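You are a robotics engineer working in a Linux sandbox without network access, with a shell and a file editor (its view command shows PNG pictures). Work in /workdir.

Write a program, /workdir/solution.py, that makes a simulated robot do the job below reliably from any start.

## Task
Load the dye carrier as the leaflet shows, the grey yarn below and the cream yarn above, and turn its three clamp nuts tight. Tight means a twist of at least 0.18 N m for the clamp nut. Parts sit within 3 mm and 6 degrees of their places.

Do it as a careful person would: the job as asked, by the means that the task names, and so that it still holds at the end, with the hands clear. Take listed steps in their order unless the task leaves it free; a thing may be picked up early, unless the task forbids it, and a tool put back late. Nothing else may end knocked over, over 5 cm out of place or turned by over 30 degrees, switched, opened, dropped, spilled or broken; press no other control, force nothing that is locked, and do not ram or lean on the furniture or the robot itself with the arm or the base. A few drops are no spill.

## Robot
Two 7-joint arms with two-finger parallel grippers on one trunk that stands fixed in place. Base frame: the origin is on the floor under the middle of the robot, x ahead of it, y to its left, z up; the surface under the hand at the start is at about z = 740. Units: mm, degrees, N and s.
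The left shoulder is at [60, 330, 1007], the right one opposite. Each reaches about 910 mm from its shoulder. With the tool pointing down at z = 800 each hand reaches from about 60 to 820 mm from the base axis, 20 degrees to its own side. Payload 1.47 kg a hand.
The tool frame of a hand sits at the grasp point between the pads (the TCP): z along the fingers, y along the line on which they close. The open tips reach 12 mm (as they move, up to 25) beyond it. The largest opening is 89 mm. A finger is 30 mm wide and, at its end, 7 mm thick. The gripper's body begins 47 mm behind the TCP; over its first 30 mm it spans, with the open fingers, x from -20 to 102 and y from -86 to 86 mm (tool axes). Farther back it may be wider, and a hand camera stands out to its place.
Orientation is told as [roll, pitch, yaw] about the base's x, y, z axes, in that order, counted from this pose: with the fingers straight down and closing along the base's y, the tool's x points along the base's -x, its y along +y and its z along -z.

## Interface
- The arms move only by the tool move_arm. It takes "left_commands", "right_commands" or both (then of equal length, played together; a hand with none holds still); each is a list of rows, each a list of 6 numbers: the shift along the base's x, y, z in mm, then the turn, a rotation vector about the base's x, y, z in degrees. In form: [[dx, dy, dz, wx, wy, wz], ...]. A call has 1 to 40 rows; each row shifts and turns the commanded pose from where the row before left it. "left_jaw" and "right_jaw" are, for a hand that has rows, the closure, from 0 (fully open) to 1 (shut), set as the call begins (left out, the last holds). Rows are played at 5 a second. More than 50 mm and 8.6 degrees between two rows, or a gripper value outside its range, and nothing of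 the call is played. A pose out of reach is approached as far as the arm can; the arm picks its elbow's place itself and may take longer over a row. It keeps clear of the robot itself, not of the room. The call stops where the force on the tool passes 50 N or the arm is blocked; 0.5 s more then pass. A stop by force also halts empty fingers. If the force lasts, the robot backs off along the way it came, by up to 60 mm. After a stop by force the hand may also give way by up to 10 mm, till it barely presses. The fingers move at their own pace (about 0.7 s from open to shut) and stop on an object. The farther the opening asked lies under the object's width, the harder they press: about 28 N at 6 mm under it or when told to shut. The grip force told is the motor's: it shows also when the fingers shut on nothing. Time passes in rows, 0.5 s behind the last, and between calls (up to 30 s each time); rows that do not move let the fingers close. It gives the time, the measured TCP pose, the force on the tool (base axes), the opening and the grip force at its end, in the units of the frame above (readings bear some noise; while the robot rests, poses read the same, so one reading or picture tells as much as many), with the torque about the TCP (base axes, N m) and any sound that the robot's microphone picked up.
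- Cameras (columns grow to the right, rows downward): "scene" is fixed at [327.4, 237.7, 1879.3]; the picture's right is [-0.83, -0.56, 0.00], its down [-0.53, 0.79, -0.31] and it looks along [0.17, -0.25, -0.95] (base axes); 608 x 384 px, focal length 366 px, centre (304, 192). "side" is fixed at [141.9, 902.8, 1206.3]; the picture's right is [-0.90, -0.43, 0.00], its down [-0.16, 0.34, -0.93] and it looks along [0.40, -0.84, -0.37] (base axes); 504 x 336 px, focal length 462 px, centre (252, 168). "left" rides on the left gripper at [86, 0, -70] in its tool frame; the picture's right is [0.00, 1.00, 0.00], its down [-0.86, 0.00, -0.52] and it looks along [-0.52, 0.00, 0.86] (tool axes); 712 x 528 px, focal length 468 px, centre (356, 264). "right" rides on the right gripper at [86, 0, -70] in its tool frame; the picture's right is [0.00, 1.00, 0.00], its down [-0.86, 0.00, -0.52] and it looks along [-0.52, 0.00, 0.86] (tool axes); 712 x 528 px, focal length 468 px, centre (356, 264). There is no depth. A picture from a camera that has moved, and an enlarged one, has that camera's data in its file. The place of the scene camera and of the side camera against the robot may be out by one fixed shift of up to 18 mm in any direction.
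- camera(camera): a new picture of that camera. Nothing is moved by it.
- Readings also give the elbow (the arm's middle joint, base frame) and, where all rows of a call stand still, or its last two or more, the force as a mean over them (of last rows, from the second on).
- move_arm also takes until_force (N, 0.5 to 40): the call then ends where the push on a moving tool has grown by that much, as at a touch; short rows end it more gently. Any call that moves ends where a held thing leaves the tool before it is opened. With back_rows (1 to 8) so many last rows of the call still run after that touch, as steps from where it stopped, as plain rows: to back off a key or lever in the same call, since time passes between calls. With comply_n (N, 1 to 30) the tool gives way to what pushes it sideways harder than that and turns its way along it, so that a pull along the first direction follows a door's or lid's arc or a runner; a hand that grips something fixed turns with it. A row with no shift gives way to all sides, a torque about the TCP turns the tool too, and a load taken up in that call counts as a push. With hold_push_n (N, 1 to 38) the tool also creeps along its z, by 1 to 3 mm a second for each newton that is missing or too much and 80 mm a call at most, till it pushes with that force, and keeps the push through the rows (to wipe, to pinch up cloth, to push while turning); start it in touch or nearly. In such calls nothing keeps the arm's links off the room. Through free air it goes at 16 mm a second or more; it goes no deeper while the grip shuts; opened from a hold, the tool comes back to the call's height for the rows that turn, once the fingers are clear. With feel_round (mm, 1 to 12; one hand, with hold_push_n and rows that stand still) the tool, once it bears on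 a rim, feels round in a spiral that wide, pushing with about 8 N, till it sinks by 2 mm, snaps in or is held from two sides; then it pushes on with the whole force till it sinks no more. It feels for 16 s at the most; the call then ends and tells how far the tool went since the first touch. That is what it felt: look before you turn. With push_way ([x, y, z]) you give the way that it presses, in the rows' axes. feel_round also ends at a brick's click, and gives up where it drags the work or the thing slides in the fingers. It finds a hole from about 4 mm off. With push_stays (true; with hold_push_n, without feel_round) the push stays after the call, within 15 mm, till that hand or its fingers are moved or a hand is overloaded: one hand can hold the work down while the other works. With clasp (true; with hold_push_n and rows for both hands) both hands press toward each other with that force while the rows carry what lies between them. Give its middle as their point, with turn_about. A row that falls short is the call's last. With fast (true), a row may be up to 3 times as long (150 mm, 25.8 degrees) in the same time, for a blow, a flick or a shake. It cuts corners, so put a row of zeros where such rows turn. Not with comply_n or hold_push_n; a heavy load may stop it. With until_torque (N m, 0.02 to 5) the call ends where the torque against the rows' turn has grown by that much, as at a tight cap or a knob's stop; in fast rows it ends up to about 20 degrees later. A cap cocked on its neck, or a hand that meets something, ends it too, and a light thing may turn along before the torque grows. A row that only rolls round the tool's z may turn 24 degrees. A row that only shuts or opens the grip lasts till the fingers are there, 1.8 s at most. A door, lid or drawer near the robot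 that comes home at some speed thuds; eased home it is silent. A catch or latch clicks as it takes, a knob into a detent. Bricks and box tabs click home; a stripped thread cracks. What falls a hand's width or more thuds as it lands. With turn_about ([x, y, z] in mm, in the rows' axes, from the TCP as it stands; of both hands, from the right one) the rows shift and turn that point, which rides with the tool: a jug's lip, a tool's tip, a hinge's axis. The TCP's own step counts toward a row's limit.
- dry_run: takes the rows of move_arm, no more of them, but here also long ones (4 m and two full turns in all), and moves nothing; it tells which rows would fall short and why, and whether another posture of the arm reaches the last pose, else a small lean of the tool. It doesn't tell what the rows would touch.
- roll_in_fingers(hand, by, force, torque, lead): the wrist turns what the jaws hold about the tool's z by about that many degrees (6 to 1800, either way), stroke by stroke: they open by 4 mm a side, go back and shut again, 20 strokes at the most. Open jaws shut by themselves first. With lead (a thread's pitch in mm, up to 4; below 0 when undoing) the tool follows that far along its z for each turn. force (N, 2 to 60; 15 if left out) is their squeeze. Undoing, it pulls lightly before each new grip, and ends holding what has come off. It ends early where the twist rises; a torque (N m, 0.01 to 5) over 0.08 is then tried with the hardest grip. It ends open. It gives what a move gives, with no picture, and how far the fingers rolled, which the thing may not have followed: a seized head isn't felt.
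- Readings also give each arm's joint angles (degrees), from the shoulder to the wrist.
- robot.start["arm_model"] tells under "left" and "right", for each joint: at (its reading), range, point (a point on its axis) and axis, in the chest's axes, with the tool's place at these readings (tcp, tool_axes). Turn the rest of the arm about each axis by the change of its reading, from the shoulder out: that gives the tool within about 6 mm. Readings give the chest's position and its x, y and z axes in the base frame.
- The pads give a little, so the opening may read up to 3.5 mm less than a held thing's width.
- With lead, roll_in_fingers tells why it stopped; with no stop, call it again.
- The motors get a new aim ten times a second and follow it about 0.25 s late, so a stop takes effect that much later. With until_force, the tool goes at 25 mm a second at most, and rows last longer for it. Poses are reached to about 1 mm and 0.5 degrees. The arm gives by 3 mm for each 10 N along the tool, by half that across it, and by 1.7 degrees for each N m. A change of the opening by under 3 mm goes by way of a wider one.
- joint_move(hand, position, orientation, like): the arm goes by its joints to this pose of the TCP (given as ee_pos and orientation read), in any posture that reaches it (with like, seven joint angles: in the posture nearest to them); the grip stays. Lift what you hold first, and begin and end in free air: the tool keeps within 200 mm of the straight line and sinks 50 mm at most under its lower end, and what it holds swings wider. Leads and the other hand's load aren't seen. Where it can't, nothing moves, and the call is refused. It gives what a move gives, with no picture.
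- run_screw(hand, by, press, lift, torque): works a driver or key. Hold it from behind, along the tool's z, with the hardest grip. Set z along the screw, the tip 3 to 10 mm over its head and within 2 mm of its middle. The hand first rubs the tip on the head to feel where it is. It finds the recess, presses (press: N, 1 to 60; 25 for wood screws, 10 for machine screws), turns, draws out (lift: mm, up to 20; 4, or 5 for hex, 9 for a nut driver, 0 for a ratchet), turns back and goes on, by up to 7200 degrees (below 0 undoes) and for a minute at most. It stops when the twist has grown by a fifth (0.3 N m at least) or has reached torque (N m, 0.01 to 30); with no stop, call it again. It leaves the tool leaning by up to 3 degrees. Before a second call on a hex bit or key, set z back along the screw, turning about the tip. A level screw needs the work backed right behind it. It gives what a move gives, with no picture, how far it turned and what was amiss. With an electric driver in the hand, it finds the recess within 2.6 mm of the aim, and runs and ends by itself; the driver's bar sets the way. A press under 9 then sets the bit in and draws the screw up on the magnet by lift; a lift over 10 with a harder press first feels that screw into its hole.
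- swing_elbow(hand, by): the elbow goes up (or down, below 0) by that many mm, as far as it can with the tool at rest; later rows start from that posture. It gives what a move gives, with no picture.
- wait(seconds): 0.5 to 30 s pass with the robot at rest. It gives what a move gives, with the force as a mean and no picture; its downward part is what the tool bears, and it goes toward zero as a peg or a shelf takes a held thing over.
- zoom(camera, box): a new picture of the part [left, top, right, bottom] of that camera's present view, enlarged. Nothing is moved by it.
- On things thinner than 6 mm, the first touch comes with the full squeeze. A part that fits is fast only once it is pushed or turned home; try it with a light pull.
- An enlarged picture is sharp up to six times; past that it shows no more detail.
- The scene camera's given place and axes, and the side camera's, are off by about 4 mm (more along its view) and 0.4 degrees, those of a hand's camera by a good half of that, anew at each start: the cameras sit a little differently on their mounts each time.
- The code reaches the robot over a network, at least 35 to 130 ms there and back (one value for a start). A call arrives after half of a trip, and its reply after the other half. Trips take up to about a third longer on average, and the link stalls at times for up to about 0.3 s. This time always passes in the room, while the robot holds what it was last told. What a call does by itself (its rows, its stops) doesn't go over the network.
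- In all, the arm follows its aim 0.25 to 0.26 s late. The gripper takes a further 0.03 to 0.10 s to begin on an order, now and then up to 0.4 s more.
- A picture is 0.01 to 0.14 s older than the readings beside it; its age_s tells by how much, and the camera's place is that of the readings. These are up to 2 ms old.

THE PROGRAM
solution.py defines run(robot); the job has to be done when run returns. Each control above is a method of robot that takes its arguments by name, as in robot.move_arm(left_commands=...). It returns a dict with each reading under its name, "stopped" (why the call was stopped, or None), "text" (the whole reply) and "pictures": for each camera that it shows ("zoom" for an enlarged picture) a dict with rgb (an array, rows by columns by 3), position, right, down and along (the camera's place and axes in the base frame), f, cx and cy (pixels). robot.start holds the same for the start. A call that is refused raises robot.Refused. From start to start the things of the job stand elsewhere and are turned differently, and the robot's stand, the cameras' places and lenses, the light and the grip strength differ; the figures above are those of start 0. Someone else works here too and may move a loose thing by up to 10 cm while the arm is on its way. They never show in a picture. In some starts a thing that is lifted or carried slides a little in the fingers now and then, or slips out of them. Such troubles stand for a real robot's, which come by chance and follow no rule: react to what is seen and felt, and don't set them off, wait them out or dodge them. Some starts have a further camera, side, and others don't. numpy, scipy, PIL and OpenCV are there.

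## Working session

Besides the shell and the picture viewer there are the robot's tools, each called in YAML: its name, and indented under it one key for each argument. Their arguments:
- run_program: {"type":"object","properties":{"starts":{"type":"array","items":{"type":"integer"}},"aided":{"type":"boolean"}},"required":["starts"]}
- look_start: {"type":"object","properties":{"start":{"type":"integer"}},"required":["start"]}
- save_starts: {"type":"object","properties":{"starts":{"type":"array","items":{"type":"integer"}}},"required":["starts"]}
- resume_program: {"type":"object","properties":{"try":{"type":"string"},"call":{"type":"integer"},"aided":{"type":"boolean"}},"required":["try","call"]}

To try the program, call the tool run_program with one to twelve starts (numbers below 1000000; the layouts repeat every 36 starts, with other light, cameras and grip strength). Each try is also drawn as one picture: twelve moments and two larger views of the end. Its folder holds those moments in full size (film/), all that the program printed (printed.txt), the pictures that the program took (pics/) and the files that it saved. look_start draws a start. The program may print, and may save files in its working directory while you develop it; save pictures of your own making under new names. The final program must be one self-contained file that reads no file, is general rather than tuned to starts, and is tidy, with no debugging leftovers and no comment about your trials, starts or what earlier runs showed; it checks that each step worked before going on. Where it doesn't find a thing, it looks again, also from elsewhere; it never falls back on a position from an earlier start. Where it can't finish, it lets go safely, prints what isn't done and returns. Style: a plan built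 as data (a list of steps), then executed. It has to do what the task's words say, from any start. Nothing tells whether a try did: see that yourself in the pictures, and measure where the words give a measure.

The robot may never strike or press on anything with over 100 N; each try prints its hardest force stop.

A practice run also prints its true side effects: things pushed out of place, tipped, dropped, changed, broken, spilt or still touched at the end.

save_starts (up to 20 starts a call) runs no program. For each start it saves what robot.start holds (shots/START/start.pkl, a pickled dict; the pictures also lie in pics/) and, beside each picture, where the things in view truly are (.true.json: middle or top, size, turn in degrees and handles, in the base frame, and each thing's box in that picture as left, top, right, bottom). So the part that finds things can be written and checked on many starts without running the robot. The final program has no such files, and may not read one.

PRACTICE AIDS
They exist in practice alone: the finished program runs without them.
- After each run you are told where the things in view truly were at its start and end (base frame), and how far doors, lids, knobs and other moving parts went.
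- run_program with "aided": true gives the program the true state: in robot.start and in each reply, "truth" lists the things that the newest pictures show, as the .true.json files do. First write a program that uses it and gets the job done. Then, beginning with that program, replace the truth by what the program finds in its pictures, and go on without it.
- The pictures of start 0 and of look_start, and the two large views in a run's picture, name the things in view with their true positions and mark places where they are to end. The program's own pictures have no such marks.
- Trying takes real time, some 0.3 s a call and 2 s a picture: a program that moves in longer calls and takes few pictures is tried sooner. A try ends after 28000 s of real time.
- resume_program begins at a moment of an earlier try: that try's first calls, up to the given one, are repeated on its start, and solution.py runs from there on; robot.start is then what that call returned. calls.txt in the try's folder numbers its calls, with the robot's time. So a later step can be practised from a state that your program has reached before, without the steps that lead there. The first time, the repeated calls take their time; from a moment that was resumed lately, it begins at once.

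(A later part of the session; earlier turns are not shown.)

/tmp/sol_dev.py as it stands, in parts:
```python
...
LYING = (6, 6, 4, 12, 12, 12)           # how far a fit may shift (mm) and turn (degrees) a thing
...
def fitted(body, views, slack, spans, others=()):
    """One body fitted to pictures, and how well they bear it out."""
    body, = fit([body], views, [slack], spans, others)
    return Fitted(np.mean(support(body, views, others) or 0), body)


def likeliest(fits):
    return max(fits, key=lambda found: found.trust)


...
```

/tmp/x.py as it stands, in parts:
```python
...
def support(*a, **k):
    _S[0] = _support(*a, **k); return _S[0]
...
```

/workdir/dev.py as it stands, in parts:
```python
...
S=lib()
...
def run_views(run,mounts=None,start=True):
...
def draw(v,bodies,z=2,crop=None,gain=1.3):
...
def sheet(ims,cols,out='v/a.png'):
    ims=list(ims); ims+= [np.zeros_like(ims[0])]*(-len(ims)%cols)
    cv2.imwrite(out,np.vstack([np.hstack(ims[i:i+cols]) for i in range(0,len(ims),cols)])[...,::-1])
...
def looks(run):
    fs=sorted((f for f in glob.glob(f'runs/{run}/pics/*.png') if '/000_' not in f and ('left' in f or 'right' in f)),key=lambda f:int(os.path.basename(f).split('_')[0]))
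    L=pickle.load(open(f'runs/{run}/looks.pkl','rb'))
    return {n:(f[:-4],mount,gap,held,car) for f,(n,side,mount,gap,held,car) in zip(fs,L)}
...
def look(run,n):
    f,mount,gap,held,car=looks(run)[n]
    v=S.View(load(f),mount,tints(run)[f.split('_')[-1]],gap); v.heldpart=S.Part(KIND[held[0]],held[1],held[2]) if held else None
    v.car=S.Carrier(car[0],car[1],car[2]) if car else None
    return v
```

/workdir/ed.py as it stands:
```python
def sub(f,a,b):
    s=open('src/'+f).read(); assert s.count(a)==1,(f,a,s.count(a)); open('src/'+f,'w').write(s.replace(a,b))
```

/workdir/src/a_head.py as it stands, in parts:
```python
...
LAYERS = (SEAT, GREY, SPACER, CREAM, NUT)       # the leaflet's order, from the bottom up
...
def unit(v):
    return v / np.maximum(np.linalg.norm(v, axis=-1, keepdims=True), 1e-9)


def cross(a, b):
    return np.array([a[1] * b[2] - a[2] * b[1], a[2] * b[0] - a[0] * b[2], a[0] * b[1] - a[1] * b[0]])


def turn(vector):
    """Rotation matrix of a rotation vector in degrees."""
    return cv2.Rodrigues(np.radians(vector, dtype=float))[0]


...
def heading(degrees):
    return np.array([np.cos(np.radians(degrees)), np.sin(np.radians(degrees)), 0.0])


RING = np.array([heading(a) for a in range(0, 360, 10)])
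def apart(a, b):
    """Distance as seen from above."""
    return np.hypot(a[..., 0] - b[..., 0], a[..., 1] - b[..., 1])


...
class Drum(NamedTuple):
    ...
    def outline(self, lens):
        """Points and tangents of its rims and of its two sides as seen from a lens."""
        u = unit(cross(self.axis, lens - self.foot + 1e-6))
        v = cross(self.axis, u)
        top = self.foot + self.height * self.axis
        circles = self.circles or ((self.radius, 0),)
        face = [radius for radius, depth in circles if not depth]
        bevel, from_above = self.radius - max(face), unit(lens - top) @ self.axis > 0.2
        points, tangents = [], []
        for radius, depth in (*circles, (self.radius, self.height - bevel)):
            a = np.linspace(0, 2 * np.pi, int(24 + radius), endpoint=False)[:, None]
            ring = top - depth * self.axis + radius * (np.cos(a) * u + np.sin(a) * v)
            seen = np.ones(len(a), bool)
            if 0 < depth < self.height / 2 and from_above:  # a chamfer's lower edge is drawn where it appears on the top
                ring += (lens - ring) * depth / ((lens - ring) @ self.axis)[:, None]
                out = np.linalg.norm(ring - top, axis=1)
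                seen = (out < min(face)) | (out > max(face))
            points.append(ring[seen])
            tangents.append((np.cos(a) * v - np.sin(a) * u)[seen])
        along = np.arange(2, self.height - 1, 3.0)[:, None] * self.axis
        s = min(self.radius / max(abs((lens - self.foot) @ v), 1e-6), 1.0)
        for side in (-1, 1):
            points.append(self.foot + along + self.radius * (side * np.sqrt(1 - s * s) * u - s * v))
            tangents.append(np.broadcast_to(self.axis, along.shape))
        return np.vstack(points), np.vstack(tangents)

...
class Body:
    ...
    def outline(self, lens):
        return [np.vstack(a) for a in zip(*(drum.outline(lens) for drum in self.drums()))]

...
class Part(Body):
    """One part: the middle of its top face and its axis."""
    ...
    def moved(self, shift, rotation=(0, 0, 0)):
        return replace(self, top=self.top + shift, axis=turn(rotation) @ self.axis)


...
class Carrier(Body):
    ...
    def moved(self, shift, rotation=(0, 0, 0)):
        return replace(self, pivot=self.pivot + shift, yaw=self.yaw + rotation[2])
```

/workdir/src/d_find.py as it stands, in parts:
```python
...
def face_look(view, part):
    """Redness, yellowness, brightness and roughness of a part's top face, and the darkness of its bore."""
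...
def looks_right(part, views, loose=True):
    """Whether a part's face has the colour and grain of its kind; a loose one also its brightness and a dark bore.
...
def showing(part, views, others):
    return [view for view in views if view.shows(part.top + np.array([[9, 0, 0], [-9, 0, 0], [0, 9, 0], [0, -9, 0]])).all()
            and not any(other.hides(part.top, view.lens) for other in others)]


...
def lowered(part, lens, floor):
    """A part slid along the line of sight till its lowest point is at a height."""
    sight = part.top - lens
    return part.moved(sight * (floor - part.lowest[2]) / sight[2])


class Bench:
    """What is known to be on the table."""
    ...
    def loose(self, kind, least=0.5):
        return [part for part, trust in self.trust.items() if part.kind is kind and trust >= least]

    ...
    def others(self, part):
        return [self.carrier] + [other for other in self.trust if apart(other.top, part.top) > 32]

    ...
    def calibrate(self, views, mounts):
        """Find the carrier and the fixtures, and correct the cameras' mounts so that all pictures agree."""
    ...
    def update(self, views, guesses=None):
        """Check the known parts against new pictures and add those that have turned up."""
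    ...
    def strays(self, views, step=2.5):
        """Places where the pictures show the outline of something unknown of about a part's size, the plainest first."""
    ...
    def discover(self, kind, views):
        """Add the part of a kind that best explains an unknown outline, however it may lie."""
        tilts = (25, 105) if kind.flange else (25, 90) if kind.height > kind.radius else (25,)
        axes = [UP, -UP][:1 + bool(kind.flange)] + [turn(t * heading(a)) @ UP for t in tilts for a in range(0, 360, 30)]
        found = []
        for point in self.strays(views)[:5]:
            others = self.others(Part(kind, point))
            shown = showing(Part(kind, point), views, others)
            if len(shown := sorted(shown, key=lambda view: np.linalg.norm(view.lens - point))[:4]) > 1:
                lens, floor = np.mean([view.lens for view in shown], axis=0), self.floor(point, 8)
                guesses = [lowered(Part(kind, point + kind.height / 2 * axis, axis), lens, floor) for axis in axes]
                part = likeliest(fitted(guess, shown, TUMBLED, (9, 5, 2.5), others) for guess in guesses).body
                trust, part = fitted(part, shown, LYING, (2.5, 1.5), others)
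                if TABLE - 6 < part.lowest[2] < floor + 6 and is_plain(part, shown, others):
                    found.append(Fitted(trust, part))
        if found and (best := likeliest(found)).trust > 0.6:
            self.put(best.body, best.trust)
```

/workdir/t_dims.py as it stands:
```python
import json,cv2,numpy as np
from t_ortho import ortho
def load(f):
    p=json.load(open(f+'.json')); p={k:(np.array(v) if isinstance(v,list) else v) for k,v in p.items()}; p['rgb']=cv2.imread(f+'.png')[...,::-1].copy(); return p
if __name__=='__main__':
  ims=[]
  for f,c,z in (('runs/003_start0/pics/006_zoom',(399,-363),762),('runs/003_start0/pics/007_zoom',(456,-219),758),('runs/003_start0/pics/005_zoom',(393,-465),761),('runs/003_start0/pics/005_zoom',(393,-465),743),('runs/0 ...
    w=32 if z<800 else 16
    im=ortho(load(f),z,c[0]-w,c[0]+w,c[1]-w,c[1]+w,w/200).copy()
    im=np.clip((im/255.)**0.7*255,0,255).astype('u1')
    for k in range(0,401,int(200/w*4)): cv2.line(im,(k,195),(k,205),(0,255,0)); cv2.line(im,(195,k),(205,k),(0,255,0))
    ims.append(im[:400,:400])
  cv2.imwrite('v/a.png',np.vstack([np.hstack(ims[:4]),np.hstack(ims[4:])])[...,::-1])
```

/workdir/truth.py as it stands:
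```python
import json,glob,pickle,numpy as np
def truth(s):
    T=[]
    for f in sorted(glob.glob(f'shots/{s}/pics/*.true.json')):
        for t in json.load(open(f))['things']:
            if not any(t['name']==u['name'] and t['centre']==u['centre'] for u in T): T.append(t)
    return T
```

```bash
cd /workdir && W=200 ./lg 024_start42 | tail -40; echo ------; W=200 ./lg 024_start44 | tail -60; ls runs/024_start42 runs/024_start42/pics | head -60
```

```text
 69 146.9 confirm grey [466.49 124.12 782.] 0.79 [0.8 0.79]
 70 148.2 mv r 1 ['right_jaw'] [467.1 125.5 838.9] F [0.1 0. 0.] T [-0.01 -0.02 0.02] yaw -132.3 gap 66.6 0.0 
 71 150.2 mv r 7 ['until_force'] [467.8 125. 806.2] F [-0.4 0.1 -0.2] T [-0.02 0. 0.03] yaw -132.3 gap 66.6 0.1 
 71 150.2 settled [0.34 -0.21 0.39] [-0.27 -0.15 -0.22]
 72 151.8 mv r 5 ['until_force'] [467.9 124.5 780.4] F [-0.5 0.4 0.] T [-0.01 -0.01 0.01] yaw -132.3 gap 66.6 0.1 
 74 153.8 settled [-0.06 -0.01 -0.41] [0.12 0.28 0.12]
 75 155.3 mv r 1 ['right_jaw'] [467.5 125.2 780.7] F [-0.1 0. -0.4] T [-0.04 0. 0.] yaw -131.8 gap 52.1 21.6 
 76 156.1 mv r 1 ['right_jaw'] [467.5 125.2 780.7] F [0.2 0.8 0.1] T [-0.04 -0.02 0.03] yaw -131.8 gap 52.1 27.5 
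 77 157.8 put_aside right
 77 157.8 put_down right laid[463.13 130. 782.]
 79 163.2 joint_move None
 81 176.5 mv r 40 ['until_force'] [447.9 126.4 778.6] F [-0.4 -0.1 0.1] T [0.03 -0.03 0.01] yaw -167.8 gap 52.1 27.4 the force on the tool changed by as much as was asked; the c
 82 177.5 mv r 1 ['right_jaw'] [447.9 126.4 778.5] F [-0.3 -0.7 0.4] T [-0.01 0.01 0.01] yaw -167.7 gap 66.4 0.1 
 83 179.9 search grey yarn package
 84 182.7 ELBOW [75.3 -514.9 1238.1] [442.4 -178.4 1015.7] [82.2 -45.1 -47.5 139.6 -48.1 60.6 41.5]
 85 184.2 ELBOW [2.2 -420.6 1283.2] [442.9 -178.3 1015.9] [47.4 -30.4 -21.7 142.1 -21.4 46.9 21.6]
 85 184.2 joint_move None
 86 185.7 ELBOW [5.7 -428.1 1282.4] [439.1 -333. 1049.9] [45.4 -29.6 -37. 125.7 -17.7 75.3 -3.9]
 87 187.1 joint_move None
 89 189.6 joint_move None
 90 190.4 mv r 1 [] [439.8 -370.2 1060.1] F [0. -0.2 0.] T [0. 0.04 -0.02] yaw -159.8 gap 66.7 0.0 
 91 191.8 joint_move None
 97 206.4 discover grey yarn package ( )
 97 206.4 known (grey [659.42 123.22 782.] grey [442.12 293.46 786.96][-0.21 -0. 0.98])
 106 227.2 mv r 1 ['right_jaw'] [700.2 -380.6 1038.5] F [-1.7 -0.2 -0.1] T [0.01 -0.04 0.03] yaw -179.8 gap 88.7 0.0 
 117 244.4 mv r 1 ['right_jaw'] [425.9 -347.2 1029.9] F [1.1 0. -0.1] T [0. 0.03 0.01] yaw -90.0 gap 88.4 0.0 
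 132 262.7 mv r 1 ['right_jaw'] [534.8 -310.9 1012.5] F [0.5 0.7 0.1] T [0.01 -0.03 0.01] yaw 85.3 gap 88.3 0.1 
 133 262.7 discover grey yarn package ( )
 133 262.7 known (grey [659.42 123.22 782.] grey [442.12 293.46 786.96][-0.21 -0. 0.98])
 139 283.4 joint_move None
 154 314.7 discover grey yarn package ( )
 154 314.7 known (grey [659.42 123.22 782.] grey [442.12 293.46 786.96][-0.21 -0. 0.98])
 163 342.4 mv r 1 ['right_jaw'] [790.2 -381. 1038.9] F [0.6 -0.6 0.1] T [-0.01 0.01 -0.02] yaw 179.9 gap 88.8 0.1 
 174 358.2 mv r 1 ['right_jaw'] [515.9 -348.1 1028.9] F [0. -0.3 0.6] T [-0.04 0.01 -0.02] yaw -89.8 gap 88.5 0.0 
 189 376.5 mv r 1 ['right_jaw'] [625.3 -310.6 1013.7] F [-0.3 0.6 0.2] T [0.01 -0.03 -0.01] yaw 85.1 gap 89.0 0.1 
 190 376.5 discover grey yarn package ( )
 190 376.5 known (grey [659.42 123.22 782.] grey [442.12 293.46 786.96][-0.21 -0. 0.98])
 196 394.4 joint_move None
 211 425.8 discover grey yarn package ( )
 211 425.8 known (grey [659.42 123.22 782.] grey [442.12 293.46 786.96][-0.21 -0. 0.98])
------
 173 383.4 search grey yarn package
 174 385.4 joint_move None
 180 401.1 pick G(2.0 right clamp[550.65 -345.22 770.] lean 50 f12)
 184 411.3 joint_move None
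 185 412.9 ELBOW [58.3 -448.2 1280.4] [535.7 -348.5 941.8] [65.7 -26.7 -62.1 156.4 38.5 -17.6 -59.]
 186 413.9 ELBOW [53.4 -443. 1284.] [535.9 -348.2 941.8] [62.7 -25. -62. 157.8 27. -16.8 -48.6]
 186 413.9 joint_move None
 187 415.0 ELBOW [58.3 -441.4 1284.5] [536.1 -348.2 940.9] [63.3 -25.1 -62.6 157.8 26.8 -17.1 -48.6]
 188 415.0 confirm clamp[550.99 -345.33 770.] 0.91 [0.91]
 189 420.9 mv r 21 ['until_force'] [538.2 -354.1 864.5] F [-0.3 -0.1 0.6] T [0.02 0.02 0.02] yaw -167.0 gap 89.1 0.2 the arm was blocked (forearm on something outside); the comm
 189 420.9 ELBOW [133.6 -477. 1257.7] [538.2 -354.1 864.5] [98.4 -28.9 -104.4 158.7 8.7 -33.4 -41.5]
 189 420.9 TROUBLE pick the hand met something on its way down
 189 420.9 recover 
 190 421.7 mv r 1 ['right_jaw'] [538.2 -353.9 864.5] F [-0.5 0.5 0.2] T [0.04 -0.01 -0.03] yaw -166.9 gap 89.1 0.1 
 190 421.7 ELBOW [133.6 -477. 1257.7] [538.2 -353.9 864.5] [98.4 -29. -104.3 158.7 8.6 -33.4 -41.6]
 191 423.1 ELBOW [56.2 -430.4 1285.4] [538.3 -354.6 940.4] [59.8 -22.2 -64.3 158.5 9.7 -16.8 -34.5]
 192 423.8 mv r 1 ['right_jaw'] [538.4 -354.5 940.4] F [-0.2 -0.4 -0.6] T [0.03 0. 0.] yaw -166.9 gap 89.1 0.1 
 192 423.8 ELBOW [55.3 -433.3 1287.4] [538.4 -354.5 940.4] [60. -22.3 -64.5 158.5 9.7 -16.8 -34.5]
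 193 423.8 pick G(2.0 right clamp[550.99 -345.33 770.] lean 50 f336)
 194 425.4 ELBOW [55.3 -433.3 1287.4] [538.4 -354.5 940.3] [60. -22.3 -64.5 158.5 9.7 -16.8 -34.5]
 194 425.4 joint_move None
 195 426.8 ELBOW [59.2 -408.6 1290.4] [538. -353. 941.8] [56.1 -18.8 -58.1 158.7 13.7 -18.1 -31.]
 196 428.5 joint_move None
 200 432.7 confirm clamp[550.87 -345.59 770.] 0.88 [0.88]
 201 438.0 mv r 21 ['until_force'] [537.4 -338.9 838.1] F [-0.2 -0.8 0.] T [0.01 0.01 0.03] yaw 156.1 gap 89.1 0.0 
 201 438.0 ELBOW [239.3 -375.9 1239.2] [537.4 -338.9 838.1] [-26.6 30.9 49.1 146.3 57. -59.4 -29.5]
 202 438.0 confirm clamp[551.03 -345.72 770.] 0.85 [0.83 0.86]
 203 439.3 mv r 1 ['right_jaw'] [537.3 -339. 838.1] F [-0.7 -0.2 0.] T [0.02 0.02 0.] yaw 156.1 gap 44.6 0.1 
 203 439.3 ELBOW [239.3 -375.9 1239.2] [537.3 -339. 838.1] [-26.6 30.9 49.1 146.3 56.9 -59.4 -29.5]
 204 441.5 mv r 8 ['until_force'] [537.3 -339.1 800.8] F [-0.8 0.3 -0.3] T [0.01 0. 0.01] yaw 156.2 gap 44.6 0.0 
 204 441.5 ELBOW [270.4 -383. 1209.8] [537.3 -339.1 800.8] [-23.4 39.3 43.9 145.1 50.4 -65. -25.9]
 204 441.5 settled [0.07 0.47 -0.17] [0.12 0.27 0.2]
 205 443.0 mv r 5 ['until_force'] [537.8 -339.3 780.8] F [-0.3 0.6 0.3] T [-0.03 0.04 0.03] yaw 156.1 gap 44.6 0.0 
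 205 443.0 ELBOW [289.4 -387.6 1190.5] [537.8 -339.3 780.8] [-22.7 44.2 42.2 143.8 47.3 -67.9 -25.]
 205 443.0 settled [0.57 0.27 -0.17] [0.12 0.27 0.1]
 206 444.0 mv r 1 ['right_jaw'] [537.8 -339.3 780.8] F [-0.4 -0.1 0.9] T [-0.01 0. 0.05] yaw 156.1 gap 32.2 24.7 
 206 444.0 ELBOW [289.4 -387.6 1190.5] [537.8 -339.3 780.8] [-22.8 44.2 42.2 143.8 47.3 -67.9 -25.]
 207 444.7 mv r 1 ['right_jaw'] [537.9 -339.3 780.8] F [-0.1 -0.4 0.2] T [0. 0.02 0.03] yaw 156.1 gap 32.2 24.2 
 207 444.7 ELBOW [289.4 -387.6 1190.5] [537.9 -339.3 780.8] [-22.8 44.2 42.2 143.8 47.3 -67.9 -25.]
 208 446.3 ELBOW [239.1 -375.3 1240.] [538.1 -339.4 838.4] [-26.7 31. 49.1 146.2 57. -59.4 -29.7]
 208 446.3 put_aside right
 208 446.3 TROUBLE put_aside there is no free place on the table
 208 446.3 recover 
 209 454.4 mv r 1 ['right_jaw'] [538.2 -339.2 838.3] F [0. -0.1 0.3] T [-0.01 -0.02 0.] yaw 156.1 gap 32.2 24.7 
 209 454.4 ELBOW [241.2 -375.1 1240.9] [538.2 -339.2 838.3] [-26.6 31.1 49.1 146.1 57. -59.4 -29.7]
 210 457.6 put_aside right
 210 457.6 TROUBLE put_aside there is no free place on the table
 210 457.6 recover 
 211 465.5 mv r 1 ['right_jaw'] [538.2 -339.6 941.5] F [-0.7 0.6 0.5] T [0.01 -0.03 0.04] yaw 156.1 gap 32.2 24.2 
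 212 466.5 put_aside right
 212 466.5 TROUBLE put_aside there is no free place on the table
 212 466.5 recover 
 213 474.8 mv r 1 ['right_jaw'] [537.8 -339.2 951.1] F [0. 0.6 0.6] T [0. 0. 0.02] yaw 156.1 gap 32.2 24.4 
 214 475.7 put_aside right
 214 475.7 TROUBLE put_aside there is no free place on the table
 214 475.7 recover 
 215 484.0 mv r 1 ['right_jaw'] [538.4 -339.6 960.8] F [-0.1 -0.5 0.1] T [-0.05 0.01 -0.02] yaw 156.1 gap 32.2 24.5 
 216 484.9 put_aside right
 216 484.9 TROUBLE put_aside there is no free place on the table
 216 484.9 END 113
runs/024_start42:
calls.txt
film
film.png
log.txt
looks.pkl
pics
printed.txt
solution.py

runs/024_start42/pics:
000_left.json
000_left.png
000_right.json
000_right.png
000_scene.json
000_scene.png
000_side.json
000_side.png
019_left.json
019_left.png
021_left.json
021_left.png
024_left.json
024_left.png
026_left.json
026_left.png
029_left.json
029_left.png
031_left.json
031_left.png
034_left.json
034_left.png
040_right.json
040_right.png
046_right.json
046_right.png
051_right.json
051_right.png
054_right.json
054_right.png
060_right.json
060_right.png
065_right.json
065_right.png
078_right.json
078_right.png
083_right.json
083_right.png
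086_right.json
086_right.png
114_left.json
114_left.png
117_left.json
117_left.png
119_left.json
119_left.png
125_right.json
125_right.png
130_right.json
```

```bash
cd /workdir && cat t_disc.py dev.py; ls runs/024_start42/pics/*.png | tr '\n' ' ' | sed 's#runs/024_start42/pics/##g'; cat src/c_fit.py src/b_view.py
```

```text
from t_bench import *
def state(run,upto):
    V,M=run_views(run,start=False); B=S.Bench(); B.calibrate(V,list(M.values()))
    return V,B
run=sys.argv[1]; kind=S.LAYERS[int(sys.argv[2])]; V,B=state(run,0)
if len(sys.argv)>3:
    L=looks(run); ns=sorted(L); a=int(sys.argv[3]); ns=[n for n in ns if n>=a]
    B.carrier=look(run,ns[0]).car
    batches=[ns[:3],ns[3:10],ns[10:17],ns[17:24]]
    B.update([look(run,n) for n in ns[:31]])
    B.trust={p:t for p,t in B.trust.items() if t>.6}
    batches=[[look(run,n) for n in b] for b in batches]
else: batches=[V[:7],V[7:]]
print([(p.kind.name[:5],p.top.round()[:2].tolist()) for p in B.parts])
for b in batches:
    t0=time.time(); T=dict(B.trust); B.discover(kind,b); print(round(time.time()-t0,1),B.scores[:6]*100,[(p.middle,p.tilt) for p in B.parts if p not in T]); B.trust=T
import glob,pickle,json,numpy as np
from truth import truth
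import sys,types
def lib():
    m=types.ModuleType('sol'); sys.modules['sol']=m
    src=''.join(open(f).read() for f in sorted(glob.glob('/workdir/src/*.py')))
    open('/tmp/sol_dev.py','w').write(src)
    exec(compile(src,'/tmp/sol_dev.py','exec'),m.__dict__); return m
S=lib()
np.set_printoptions(precision=2,suppress=True,linewidth=170)
KIND={k.name:k for k in S.LAYERS}
def start_views(s):
    d=pickle.load(open(f'shots/{s}/start.pkl','rb'))
    return [S.View(d['pictures'][h],np.zeros(6),np.array([.03,.15]),88.8) for h in('left','right')]
def true_parts(s):
    return [(S.Part(KIND[t['name']],np.array(t['centre'])+[0,0,KIND[t['name']].height/2]),t['tilt']) for t in truth(s) if t['name'] in KIND]
import cv2,os
from t_dims import load
def run_views(run,mounts=None,start=True):
    mounts=mounts or {'left':np.zeros(6),'right':np.zeros(6)}
    V=[]
    for f in sorted(glob.glob(f'runs/{run}/pics/*.png')):
        h=f[:-4].split('_')[-1]
        if h in mounts and (start or '/000_' not in f):
            v=S.View(load(f[:-4]),mounts[h],None,88.8); v.name=os.path.basename(f)[:-4]; v.hand=h; V.append(v)
            if len(V)==14 and not start: break
    for h in mounts:
        t=np.median([v.table_tint() for v in V if v.hand==h],axis=0)
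        for v in V:
            if v.hand==h: v.tint=t
    return V,mounts
def rgb_of(v): return np.clip(np.exp(v.light)-12,0,255).astype('u1')
def draw(v,bodies,z=2,crop=None,gain=1.3):
    im=cv2.resize(np.clip(rgb_of(v)*gain,0,255).astype('u1'),None,fx=z,fy=z,interpolation=cv2.INTER_CUBIC)
    for b in bodies:
        e=S.Edges(v,b,[o for o in bodies if o is not b],1.5)
        if e.count<12: continue
        for p,s in zip(v.project(e.points),e.support):
            cv2.circle(im,tuple(int(round(x*16)) for x in (p+.5)*z-.5),14,(int(255*(1-s)),int(255*s),0),-1,cv2.LINE_AA,4)
    if crop is not None:
        c=(v.project(crop[0])*z).astype(int); w=crop[1]
        im=cv2.copyMakeBorder(im,2000,2000,2000,2000,cv2.BORDER_CONSTANT); c=np.clip(c,-1500,3000)+2000
        im=im[c[1]-w:c[1]+w,c[0]-w:c[0]+w].copy()
    return im
def sheet(ims,cols,out='v/a.png'):
    ims=list(ims); ims+= [np.zeros_like(ims[0])]*(-len(ims)%cols)
    cv2.imwrite(out,np.vstack([np.hstack(ims[i:i+cols]) for i in range(0,len(ims),cols)])[...,::-1])
def true_carrier(s):
    t=[t for t in truth(s) if t['name']=='dye carrier'][0]
    return S.Carrier(np.array(t['centre'][:2]+[740.]),t['yaw'])
import functools
@functools.lru_cache(None)
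def looks(run):
    fs=sorted((f for f in glob.glob(f'runs/{run}/pics/*.png') if '/000_' not in f and ('left' in f or 'right' in f)),key=lambda f:int(os.path.basename(f).split('_')[0]))
    L=pickle.load(open(f'runs/{run}/looks.pkl','rb'))
    return {n:(f[:-4],mount,gap,held,car) for f,(n,side,mount,gap,held,car) in zip(fs,L)}
import functools
@functools.lru_cache(None)
def tints(run):
    return {v.hand:v.tint for v in run_views(run,start=False)[0]}
def look(run,n):
    f,mount,gap,held,car=looks(run)[n]
    v=S.View(load(f),mount,tints(run)[f.split('_')[-1]],gap); v.heldpart=S.Part(KIND[held[0]],held[1],held[2]) if held else None
    v.car=S.Carrier(car[0],car[1],car[2]) if car else None
    return v
000_left.png 000_right.png 000_scene.png 000_side.png 019_left.png 021_left.png 024_left.png 026_left.png 029_left.png 031_left.png 034_left.png 040_right.png 046_right.png 051_right.png 054_right.png 060_right.png 065_right.png 078_right.png 083_right.png 086_right.png 114_left.png 117_left.png 119_left.png 125_right.png 130_right.png 135_right.png 137_right.png 143_right.png 147_right.png 159_right.png 169_left.png 171_left.png 174_left.png 176_left.png 178_left.png 180_left.png 183_left.png 189_right.png 194_right.png 198_right.png 201_right.png 206_right.png 210_right.png 222_right.png 232_left.png 234_left.png 236_left.png 238_left.png 241_left.png 243_left.png 245_left.png 

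# ---------------------------------------------------------------- fitting outlines to pictures

LYING = (6, 6, 4, 12, 12, 12)           # how far a fit may shift (mm) and turn (degrees) a thing
TUMBLED = (9, 9, 9, 12, 12, 12)
LEVEL = (6, 6, 4, 1e-3, 1e-3, 1e-3)
TILTED = (6, 6, 0.3, 4, 4, 4)
STANDING = (8, 8, 1e-3, 1e-3, 1e-3, 4)
STILL = (1.5, 1.5, 0.1, 1, 1, 1)
THREADED = (0.7, 0.7, 4, 0.5, 0.5, 0.5)
GRIPPED = (0.7, 0.4, 0.7, 0.4, 1, 0.4)  # these two in the tool frame
SLIDING = (4, 0.7, 3, 0.7, 6, 1)
MOUNT = (2.5, 2.5, 2.5, 0.25, 0.25, 0.25)


class Edges:
    """The edges that one picture shows across the visible outline of a body, within `span` of it."""

    def __init__(self, view, body, others, span):
        lens = view.lens
        points, tangents = body.outline(lens)
        seen = view.shows(points) & ~body.hides(points, lens)
        for other in others:
            if seen.any() and (isinstance(other, Carrier) or apart(other.pivot, body.pivot) < 220):
                seen &= ~other.hides(points, lens)
        self.view, self.points, tangents = view, points[seen], tangents[seen]
        self.count = len(self.points)
        if self.count < 12:
            return
        self.normals = unit(np.cross(tangents, self.points - lens))
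        self.pixel = np.median((self.points - lens) @ view.axes[2]) / view.f
        self.tolerance = max(0.5, body.grain) + 0.6 * self.pixel
        blur = max(body.grain, 0.8 * self.pixel)
        step = min(0.4 * self.pixel, 0.25)
        self.offsets = np.arange(-round((span + blur) / step), round((span + blur) / step) + 1) * step
        across = self.points[:, None] + self.offsets[:, None] * self.normals[:, None]
        profile = sum(view.sample(across + t * tangents[:, None]) for t in (-0.7, 0, 0.7)) / 3
        contrast = np.linalg.norm(gaussian_filter1d(profile, blur / step, axis=1, order=1), axis=-1) * 2 * blur / step
        peak = (contrast > np.roll(contrast, 1, 1)) & (contrast >= np.roll(contrast, -1, 1))
        peak[:, [0, -1]] = False
        self.strength = peak * contrast ** 2 / (contrast ** 2 + 0.09 ** 2)

    def pull(self, expected, spread):
        """For each point, the offset of the edge near an expected one, and how sure that is."""
        weight = self.strength * np.exp(-0.5 * ((self.offsets - expected[:, None]) / spread) ** 2)
        total = weight.sum(1) + 1e-9
        return weight @ self.offsets / total, total / (total + 0.25)

    def lever(self, pivot):
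        """How a shift and a turn about a pivot move the outline across itself."""
        return np.hstack([self.normals, np.radians(np.cross(self.points - pivot, self.normals))])

    @property
    def support(self):
        """For each point, how plainly an edge lies on it."""
        return self.strength[:, abs(self.offsets) < self.tolerance].max(1)


def fit(bodies, views, slacks, spans=(5, 2.5, 1.5), others=(), mounts=()):
    """Move bodies till their outlines lie on the edges in the pictures; `mounts` are corrected in place with them."""
    stiffness = 1 / np.concatenate(list(slacks) + [MOUNT] * len(mounts)) ** 2
    state = np.concatenate([np.zeros(6 * len(bodies))] + list(mounts))
    placed = list(bodies)
    for span in spans:
        terms = []
        for (i, body), view in product(enumerate(placed), views):
            edges = Edges(view, body, [b for b in [*placed, *others] if b is not body], span)
            if edges.count >= 12:
                lever = np.zeros((edges.count, len(state)))
                lever[:, 6 * i:6 * i + 6] = edges.lever(body.pivot)
                for j, mount in enumerate(mounts, len(bodies)):
                    if mount is view.mount:
                        lever[:, 6 * j:6 * j + 6] = -edges.lever(view.lens) @ np.kron(np.eye(2), view.given_axes.T)
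                terms.append((edges, lever))
        change = np.zeros(len(state))
        for spread in np.geomspace(0.55 * span, 0.25 * span, 6):
            normal, push = np.diag(stiffness), -stiffness * state
            for edges, lever in terms:
                offset, sure = edges.pull(lever @ change, max(spread, 0.6 * edges.pixel))
                weighted = lever.T * sure / (0.3 + edges.pixel + 0.5 * spread) ** 2
                normal, push = normal + weighted @ lever, push + weighted @ offset
            change = np.linalg.solve(normal, push)
        state += change
        placed = [body.moved(*state[6 * i:6 * i + 6].reshape(2, 3)) for i, body in enumerate(bodies)]
        for j, mount in enumerate(mounts, len(bodies)):
            mount[:] = state[6 * j:6 * j + 6]
        for view in views if mounts else ():
            view.refresh()
    return placed


def support(body, views, others=()):
    """The share of a body's visible outline that lies on edges, in each picture that shows enough of it."""
    found = (Edges(view, body, others, 1.5) for view in views)
    return [edges.support.mean() for edges in found if edges.count >= 40]


class Fitted(NamedTuple):
    trust: float
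    body: Body


def fitted(body, views, slack, spans, others=()):
    """One body fitted to pictures, and how well they bear it out."""
    body, = fit([body], views, [slack], spans, others)
    return Fitted(np.mean(support(body, views, others) or 0), body)


def likeliest(fits):
    return max(fits, key=lambda found: found.trust)


# ---------------------------------------------------------------- pictures

LENS = np.array([85.6, 0.0, -70.0])     # a hand camera's nominal place and axes in the tool frame
LENS_AXES = np.array([[0, 1, 0], [-0.8565, 0, -0.5162], [-0.5162, 0, 0.8565]])


class View:
    """A hand camera's picture. `mount` is the camera's true shift and turn, in its own axes, `tint` its colour cast."""

    def __init__(self, picture, mount, tint, gap, held=None):
        self.light = np.log(picture['rgb'].astype(np.float32) + 12)
        self.size = np.array(self.light.shape[1::-1])
        self.f, self.centre = picture['f'], np.array([picture['cx'], picture['cy']]) - 0.5
        self.given_lens = np.array(picture['position'], float)
        self.given_axes = np.array([picture['right'], picture['down'], picture['along']], float)
        self.mount, self.tint, self.gap, self.held = mount, tint, gap, held
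        self.refresh()

    def table_tint(self):
        """Red over green and red over blue of the grey that fills most of a picture from high up."""
        tints = self.light[:330:4, ::4, :1] - self.light[:330:4, ::4, 1:]
        return np.median(np.vstack([tints[abs(tints[..., 1] - 0.15) < 0.25], [[0.03, 0.15]]]), axis=0)

    def refresh(self):
        """Work out the camera's place, and what the fingers cover, from the mount."""
        self.lens = self.given_lens + self.mount[:3] @ self.given_axes
        self.axes = turn(self.mount[3:]).T @ self.given_axes
        matrix = np.vstack([self.f * self.axes[:2] + self.centre[:, None] * self.axes[2], self.axes[2]])
        self.matrix = np.column_stack([matrix, -matrix @ self.lens])
        self.tool_axes = self.given_axes.T @ LENS_AXES
        self.tcp = self.given_lens - self.tool_axes @ LENS
        self.free = np.zeros(self.light.shape[:2], np.uint8)
        self.free[4:-4, 4:-4] = 2
        for side, (thick, end) in product((-1, 1), ((10, 1.5), (18, -12), (34, -30))):
            corners = np.array(list(product((-17, 17), side * (self.gap / 2 + np.array([-0.7, thick])),
                                            (-55, tip_reach(self.gap) + end))))
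            hull = cv2.convexHull(np.int32(self.project(self.tcp + corners @ self.tool_axes.T)))
            self.free -= cv2.fillConvexPoly(np.zeros_like(self.free), hull, 1) * (self.free == 2)

    def from_tool(self):
        """The same picture, with places told in the tool frame."""
        view = copy(self)
        view.given_lens, view.given_axes, view.held = LENS, LENS_AXES, None
        view.refresh()
        return view

    def project(self, points):
        return cv2.perspectiveTransform(points.reshape(-1, 1, 3), self.matrix).reshape(*points.shape[:-1], 2)

    def at_height(self, pixels, z):
        """Where the lines of sight through pixels meet a height."""
        way = (pixels - self.centre) / self.f @ self.axes[:2] + self.axes[2]
        return self.lens + way * ((z - self.lens[2]) / np.minimum(way[..., 2:], -0.5))

    def ground(self, z, step):
        """A level grid over the part of the table that is in view and not too aslant."""
        corners = self.at_height(np.array(list(product((0, 1), (0, 1)))) * self.size, z)[:, :2]
        reach = 1.1 * (self.lens[2] - z)
        low = np.max([corners.min(0), self.lens[:2] - reach, REGION[::2]], axis=0)
        high = np.maximum(np.min([corners.max(0), self.lens[:2] + reach, REGION[1::2]], axis=0), low + 70)
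        return grid((low[0], high[0], low[1], high[1]), step, z)

    def shows(self, points):
        """Which points are in the picture, and not behind the fingers or what they hold."""
        pixel = np.clip(self.project(points), 0, self.size - 1).astype(int)
        between = abs((points - self.tcp) @ self.tool_axes[:, 1]) < self.gap / 2 - 1.5
        seen = (self.free[pixel[..., 1], pixel[..., 0]] + between > 1) & ((points - self.lens) @ self.axes[2] > 20)
        for drum in self.held.drums() if self.held else ():
            seen &= ~drum._replace(radius=drum.radius + 3).hides(points, self.lens)
        return seen

    def sample(self, points):
        """Log colours at a two-dimensional array of points."""
        return cv2.remap(self.light, np.float32(self.project(points)), None, cv2.INTER_LINEAR,
                         borderMode=cv2.BORDER_REPLICATE)
```

```bash
cd /workdir && cat > t_42.py <<'E'
from dev import *
run='024_start42'
L=looks(run); ns=sorted(L); print(ns)
V,M=run_views(run,start=False); B=S.Bench(); B.calibrate(V,list(M.values()))
print([(p.kind.name[:5],p.top.round().tolist(),p.tilt) for p in B.parts])
g=[p for p in B.loose(S.GREY) if S.apart(p.top,np.array([466,124,0]))<20][0]; del B.trust[g]
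ns=[n for n in ns if n>=84]
P=np.array([456,130,767.])
b=[look(run,n) for n in ns[:10]]
sheet([draw(v,[],2,(P,130)) for v in b],5)
for bb in (b[:3],b[3:10]):
    print(B.strays(bb)[:6].round())
    print([bool(S.showing(S.Part(S.GREY,P),[v],B.others(S.Part(S.GREY,P)))) for v in bb])
E
OMP_NUM_THREADS=1 python3 t_42.py; sed -n 1,12p runs/024_start42/printed.txt; W=200 ./lg 024_start42 1,14
```

```text
[15, 17, 19, 21, 23, 25, 27, 32, 37, 41, 43, 48, 52, 63, 67, 69, 93, 95, 97, 102, 107, 111, 113, 118, 122, 133, 142, 144, 146, 148, 150, 152, 154, 159, 164, 168, 170, 175, 179, 190, 199, 201, 203, 205, 207, 209, 211]
[('red s', [771.0, -291.0, 749.0], np.float64(0.0)), ('steel', [553.0, -194.0, 762.0], np.float64(0.0)), ('clamp', [591.0, -460.0, 761.0], np.float64(0.0)), ('cream', [539.0, 538.0, 782.0], np.float64(0.0)), ('red s', [447.0, -237.0, 756.0], np.float64(18.4)), ('steel', [707.0, -456.0, 753.0], np.float64(0.0)), ('steel', [516.0, -107.0, 753.0], np.float64(0.0)), ('cream', [757.0, 64.0, 782.0], np.float64(0.0)), ('cream', [818.0, 297.0, 782.0], np.float64(0.0)), ('clamp', [718.0, -99.0, 761.0], np.float64(0.0)), ('red s', [817.0, -391.0, 749.0], np.float64(0.0)), ('clamp', [680.0, -223.0, 770.0], np.float64(0.0)), ('grey ', [659.0, 123.0, 782.0], np.float64(0.0)), ('grey ', [467.0, 124.0, 782.0], np.float64(0.0)), ('grey ', [442.0, 293.0, 787.0], np.float64(11.9))]
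[[458. 120. 762.]
 [640. -15. 762.]
 [458. -20. 762.]
 [345.  60. 762.]
 [448.  20. 762.]
 [490.  68. 762.]]
[True, True, True]
[[ 658.  -38.  762.]
 [ 465.   95.  762.]
 [ 352. -262.  762.]
 [ 642. -430.  762.]
 [ 425. -300.  762.]
 [ 475. -378.  762.]]
[False, False, False, True, False, False, True]
Traceback (most recent call last):
  File "solution.py", line 1795, in run
    _run(_Robot(robot))
    ~~~~^^^^^^^^^^^^^^^
  File "solution.py", line 1721, in run
    while to_do and attempt(job, to_do[0], robot.Refused):
                    ~~~~~~~^^^^^^^^^^^^^^^^^^^^^^^^^^^^^^
  File "solution.py", line 1710, in attempt
 0 0.0 survey 
```

View /workdir/v/a.png

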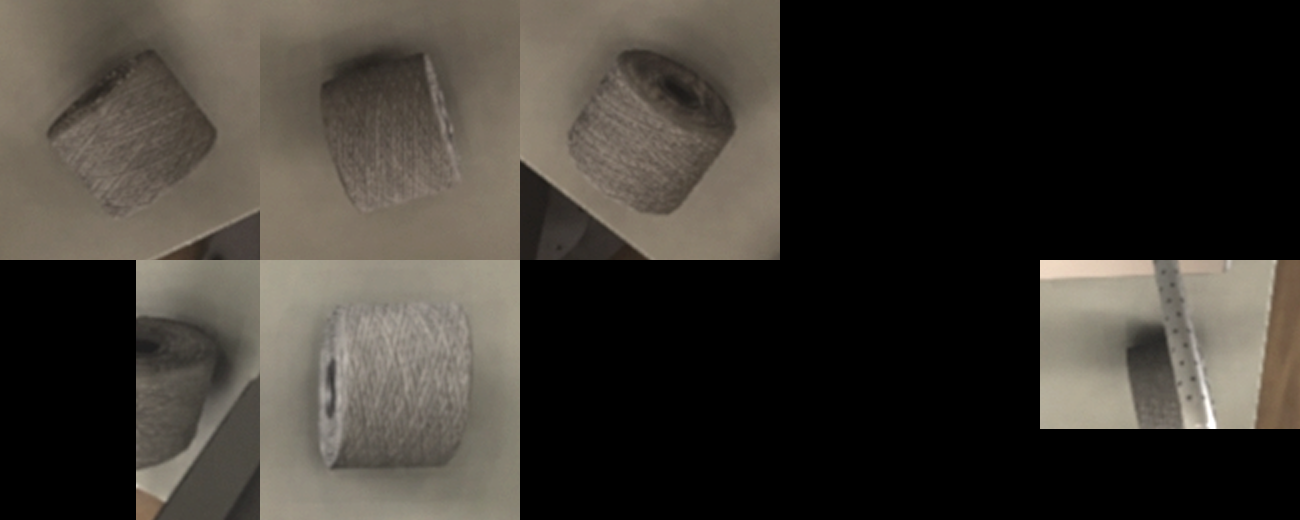

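```bash
cd /workdir && cat >> t_42.py <<'E'
from itertools import product
kind=S.GREY; bb=b[:3]; point=B.strays(bb)[0]
others=B.others(S.Part(kind,point)); shown=bb
axes=[S.UP]+[S.turn(t*S.heading(a))@S.UP for t in (25,90) for a in range(0,360,30)]
lens,floor=np.mean([v.lens for v in shown],axis=0),B.floor(point,8)
fits=[S.fitted(S.lowered(S.Part(kind,point+kind.height/2*ax,ax),lens,floor),shown,S.TUMBLED,(9,5,2.5),others) for ax in axes]
for f in sorted(fits,key=lambda f:-f.trust)[:6]: print(round(f.trust,2),f.body.middle,f.body.axis)
trust,part=S.fitted(S.likeliest(fits).body,shown,S.LYING,(2.5,1.5),others)
print(trust,part.middle,part.axis,part.lowest,S.support(part,shown,others),S.looks_right(part,shown,loose=False))
print([np.array(S.face_look(v,S.Part(kind,part.middle))) for v in shown],[v.tint for v in shown])
sheet([draw(v,[part],4,(P,200)) for v in shown],3)
E
OMP_NUM_THREADS=1 python3 t_42.py | tail -9
```

```text
[False, False, False, True, False, False, True]
0.51 [457.17 127.5  758.51] [-0.95 -0.3  -0.07]
0.5 [453.12 124.78 759.91] [ 0.94  0.32 -0.1 ]
0.45 [456.39 127.89 758.01] [-1.   -0.08  0.03]
0.45 [455.41 126.45 759.68] [ 0.99  0.03 -0.12]
0.43 [455.6  125.27 756.76] [ 0.09 -0.99 -0.13]
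0.41 [457.82 124.61 766.65] [0.21 0.14 0.97]
0.5932324 [457.88 128.86 761.5 ] [-0.96 -0.28 -0.08] [439.81 123.48 733.53] [np.float32(0.5161338), np.float32(0.56337327), np.float32(0.7001901)] True
[array([ 0.02, -0.  , -0.27,  0.04, -0.09]), array([ 0.02, -0.  , -0.28,  0.03,  0.04]), array([ 0.02, -0.  , -0.22,  0.04, -0.07])] [array([0.07, 0.2 ]), array([0.07, 0.2 ]), array([0.07, 0.2 ])]
```

View /workdir/v/a.png

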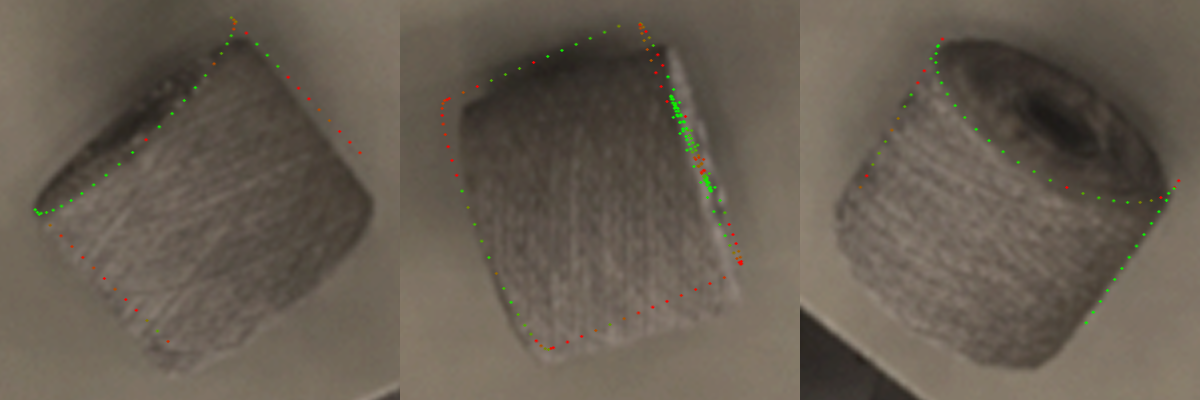

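```bash
cd /workdir && python3 - <<'E'
from ed import sub
sub('a_head.py','''        u = unit(cross(self.axis, lens - self.foot + 1e-6))
        v = cross(self.axis, u)
        top = self.foot + self.height * self.axis
''','''        top = self.foot + self.height * self.axis
        if (2 * lens - top - self.foot) @ self.axis < 0:
            return self._replace(foot=top, axis=-self.axis).outline(lens)
        u = unit(cross(self.axis, lens - self.foot + 1e-6))
        v = cross(self.axis, u)
''')
E
OMP_NUM_THREADS=1 python3 t_42.py | tail -8; ls runs | tail -22; cat t_bench.py | head -20; grep -n "DROP\|drop" runs/022_start*/printed.txt | head -5
```

```text
0.52 [456.27 124.8  763.19] [0.93 0.36 0.01]
0.52 [456.27 124.76 762.94] [-0.93 -0.37 -0.01]
0.51 [456.36 126.92 759.72] [-1.   -0.05  0.07]
0.51 [456.45 127.03 759.86] [ 1.    0.05 -0.07]
0.41 [457.82 124.61 766.65] [0.21 0.14 0.97]
0.4 [457.23 123.44 759.35] [-0.55 -0.82 -0.14]
0.52152675 [456.77 124.81 764.15] [0.93 0.36 0.02] [437.61 117.4  737.39] [np.float32(0.5012351), np.float32(0.51400757), np.float32(0.54933757)] True
[array([ 0.02,  0.  , -0.29,  0.04, -0.06]), array([ 0.02,  0.  , -0.31,  0.03,  0.02]), array([ 0.02, -0.  , -0.25,  0.04, -0.1 ])] [array([0.07, 0.2 ]), array([0.07, 0.2 ]), array([0.07, 0.2 ])]
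021_start63
021_start64
021_start65
021_start66
021_start67
021_start68
021_start69
021_start70
022_start36
022_start37
022_start38
022_start39
022_start40
022_start41
023_start36
023_start37
023_start39
023_start40
023_start41
024_start42
024_start43
024_start44
from dev import *
import time,sys
def report(s,B):
    T=true_parts(s); out=[]; E=[]
    for q,t in T:
        c=[p for p in B.parts if p.kind is q.kind and S.apart(p.middle,q.middle)<15]
        if not c: out.append(f'MISS {q.kind.name}{q.top}'); continue
        p=c[0]; E.append([*(p.middle-q.middle),p.tilt-t,B.trust[p]])
    for p in B.parts:
        if not any(p.kind is q.kind and S.apart(p.middle,q.middle)<15 for q,t in T): out.append(f'FALSE {p.kind.name}{p.top} {B.trust[p]:.2f}')
    E=np.array(E); tc=true_carrier(s)
    print(s,'max',abs(E[:,:4]).max(0),'mean',E[:,:3].mean(0),'trust',np.sort(E[:,4])[:3],'car',B.carrier.pivot-tc.pivot,round((B.carrier.yaw-tc.yaw+90)%180-90,1),out)
if __name__=='__main__':
  for s in map(int,sys.argv[1:]):
    V,M=run_views(f'{os.environ.get("R","010")}_start{s}',start=False); t0=time.time()
    B=S.Bench(); B.calibrate(V,list(M.values())); print(round(time.time()-t0),M['left'],M['right']); report(s,B)
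```

View /workdir/v/a.png

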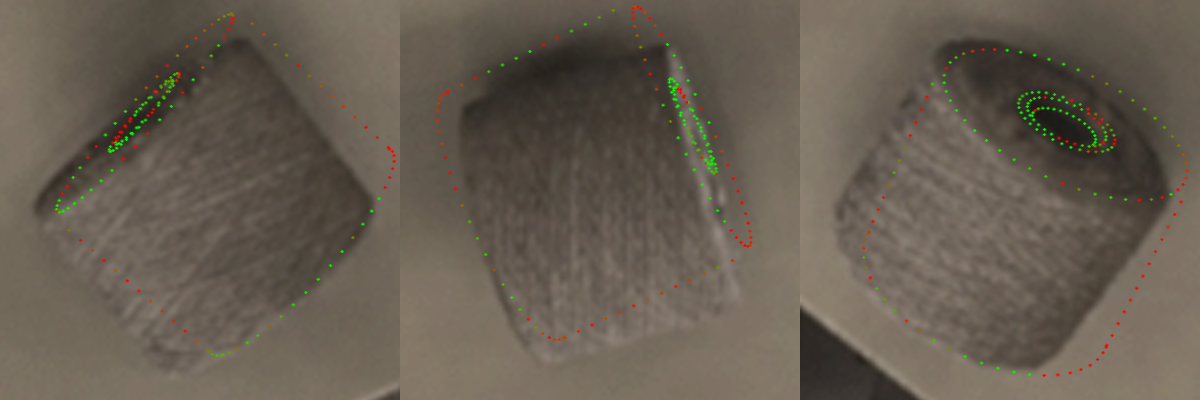

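```bash
cd /workdir && python3 - <<'E'
from ed import sub
sub('d_find.py','''                trust, part = fitted(part, shown, LYING, (2.5, 1.5), others)
''','''                for nudge in (7, 3):
                    guesses = [part] + [lowered(part.moved(nudge * way), lens, floor) for way in RING[::6]]
                    trust, part = likeliest(fitted(guess, shown, LYING, (4, 2.5, 1.5), others) for guess in guesses)
''')
E
cat > t_disc2.py <<'E'
from dev import *
import time
# run, layer, first call, true middle
def case(run,layer,a,upto=10):
    kind=S.LAYERS[layer]
    V,M=run_views(run,start=False); B=S.Bench(); B.calibrate(V,list(M.values()))
    ns=[n for n in sorted(looks(run)) if n>=a]
    vs=[look(run,n) for n in ns[:upto]]
    B.carrier=vs[0].car; B.update(vs); B.trust={p:t for p,t in B.trust.items() if t>.6}
    for b in (vs[:3],vs[3:10]):
        if b:
            t0=time.time(); T=dict(B.trust); B.discover(kind,b); print(run,round(time.time()-t0,1),[(p.middle,p.axis,round(B.trust[p],2)) for p in B.parts if p not in T]); B.trust=T
for a in sys.argv[1:]:
    r,l,c=a.split(','); case(r,int(l),int(c))
E
grep -n "discover\|LAID" runs/024_start4[34]/log.txt | head; grep -n "no .* is seen" runs/022_start*/log.txt | awk -F: '!s[$1]++'
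```

```text
runs/024_start43/log.txt:26:  87  188.3 discover  grey yarn package (  )
runs/024_start43/log.txt:28:  87  188.3 LAID grey [497.73 -39.54 761.06][ 0.84  0.54 -0.1 ] 95.8
runs/024_start44/log.txt:25:  87  186.2 discover  grey yarn package (  )
runs/024_start44/log.txt:27: 101  225.7 discover  grey yarn package (      )
runs/024_start44/log.txt:32: 137  283.4 discover  grey yarn package (      )
runs/024_start44/log.txt:35: 158  333.8 discover  grey yarn package (      )
runs/024_start44/log.txt:37: 158  333.8 LAID grey [419.42 456.1  775.92][-0.65  0.76  0.  ] 89.9
runs/022_start37/log.txt:226: 383  671.7 TROUBLE fetch no grey yarn package is seen
runs/022_start40/log.txt:100: 281  519.3 TROUBLE fetch no steel seat is seen
runs/022_start41/log.txt:559:1100 1949.4 TROUBLE fetch no clamp nut is seen
```

```bash
cd /workdir && for r in 022_start37 022_start40 022_start41; do n=$(grep -n "no .* is seen" runs/$r/log.txt | head -1 | cut -d: -f1); head -$n runs/$r/log.txt | grep " search" | tail -1; done; (OMP_NUM_THREADS=1 python3 t_disc2.py 024_start42,1,84 024_start43,1,78 024_start44,1,78 &  OMP_NUM_THREADS=1 python3 t_disc2.py $(for x in 022_start37,1 022_start40,0 022_start41,4; do r=${x%,*}; n=$(grep -n "no .* is seen" runs/$r/log.txt | head -1 | cut -d: -f1); echo $x,$(head -$n runs/$r/log.txt | grep " search" | tail -1 | awk '{print $1}'); done); wait)
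```

```text
 272  479.3 search  grey yarn package
 158  306.6 search  steel seat
 971 1726.4 search  clamp nut
024_start42 5.0 [(array([455.43, 130.43, 767.01]), array([0.97, 0.23, 0.  ]), np.float32(0.7))]
024_start42 9.8 [(array([458.7 , 116.15, 765.84]), array([-0.99, -0.13, -0.01]), np.float64(0.65))]
024_start43 11.4 [(array([477.2 , -50.5 , 766.53]), array([-0.81, -0.57,  0.14]), np.float32(0.81))]
024_start43 10.3 []
024_start44 9.4 []
024_start44 6.6 []
022_start37 8.1 [(array([559.97,  92.01, 766.31]), array([ 1.  , -0.05, -0.02]), np.float64(0.7))]
022_start37 6.6 [(array([560.41,  91.78, 767.8 ]), array([ 1.  , -0.08, -0.  ]), np.float64(0.66))]
022_start40 7.0 [(array([ 475.86, -116.28,  769.26]), array([-0.02, -0.01,  1.  ]), np.float64(0.83))]
022_start40 7.5 []
022_start41 11.8 []
022_start41 8.1 [(array([ 533.9 , -141.22,  750.46]), array([ 0.01,  0.01, -1.  ]), np.float64(0.84))]
```

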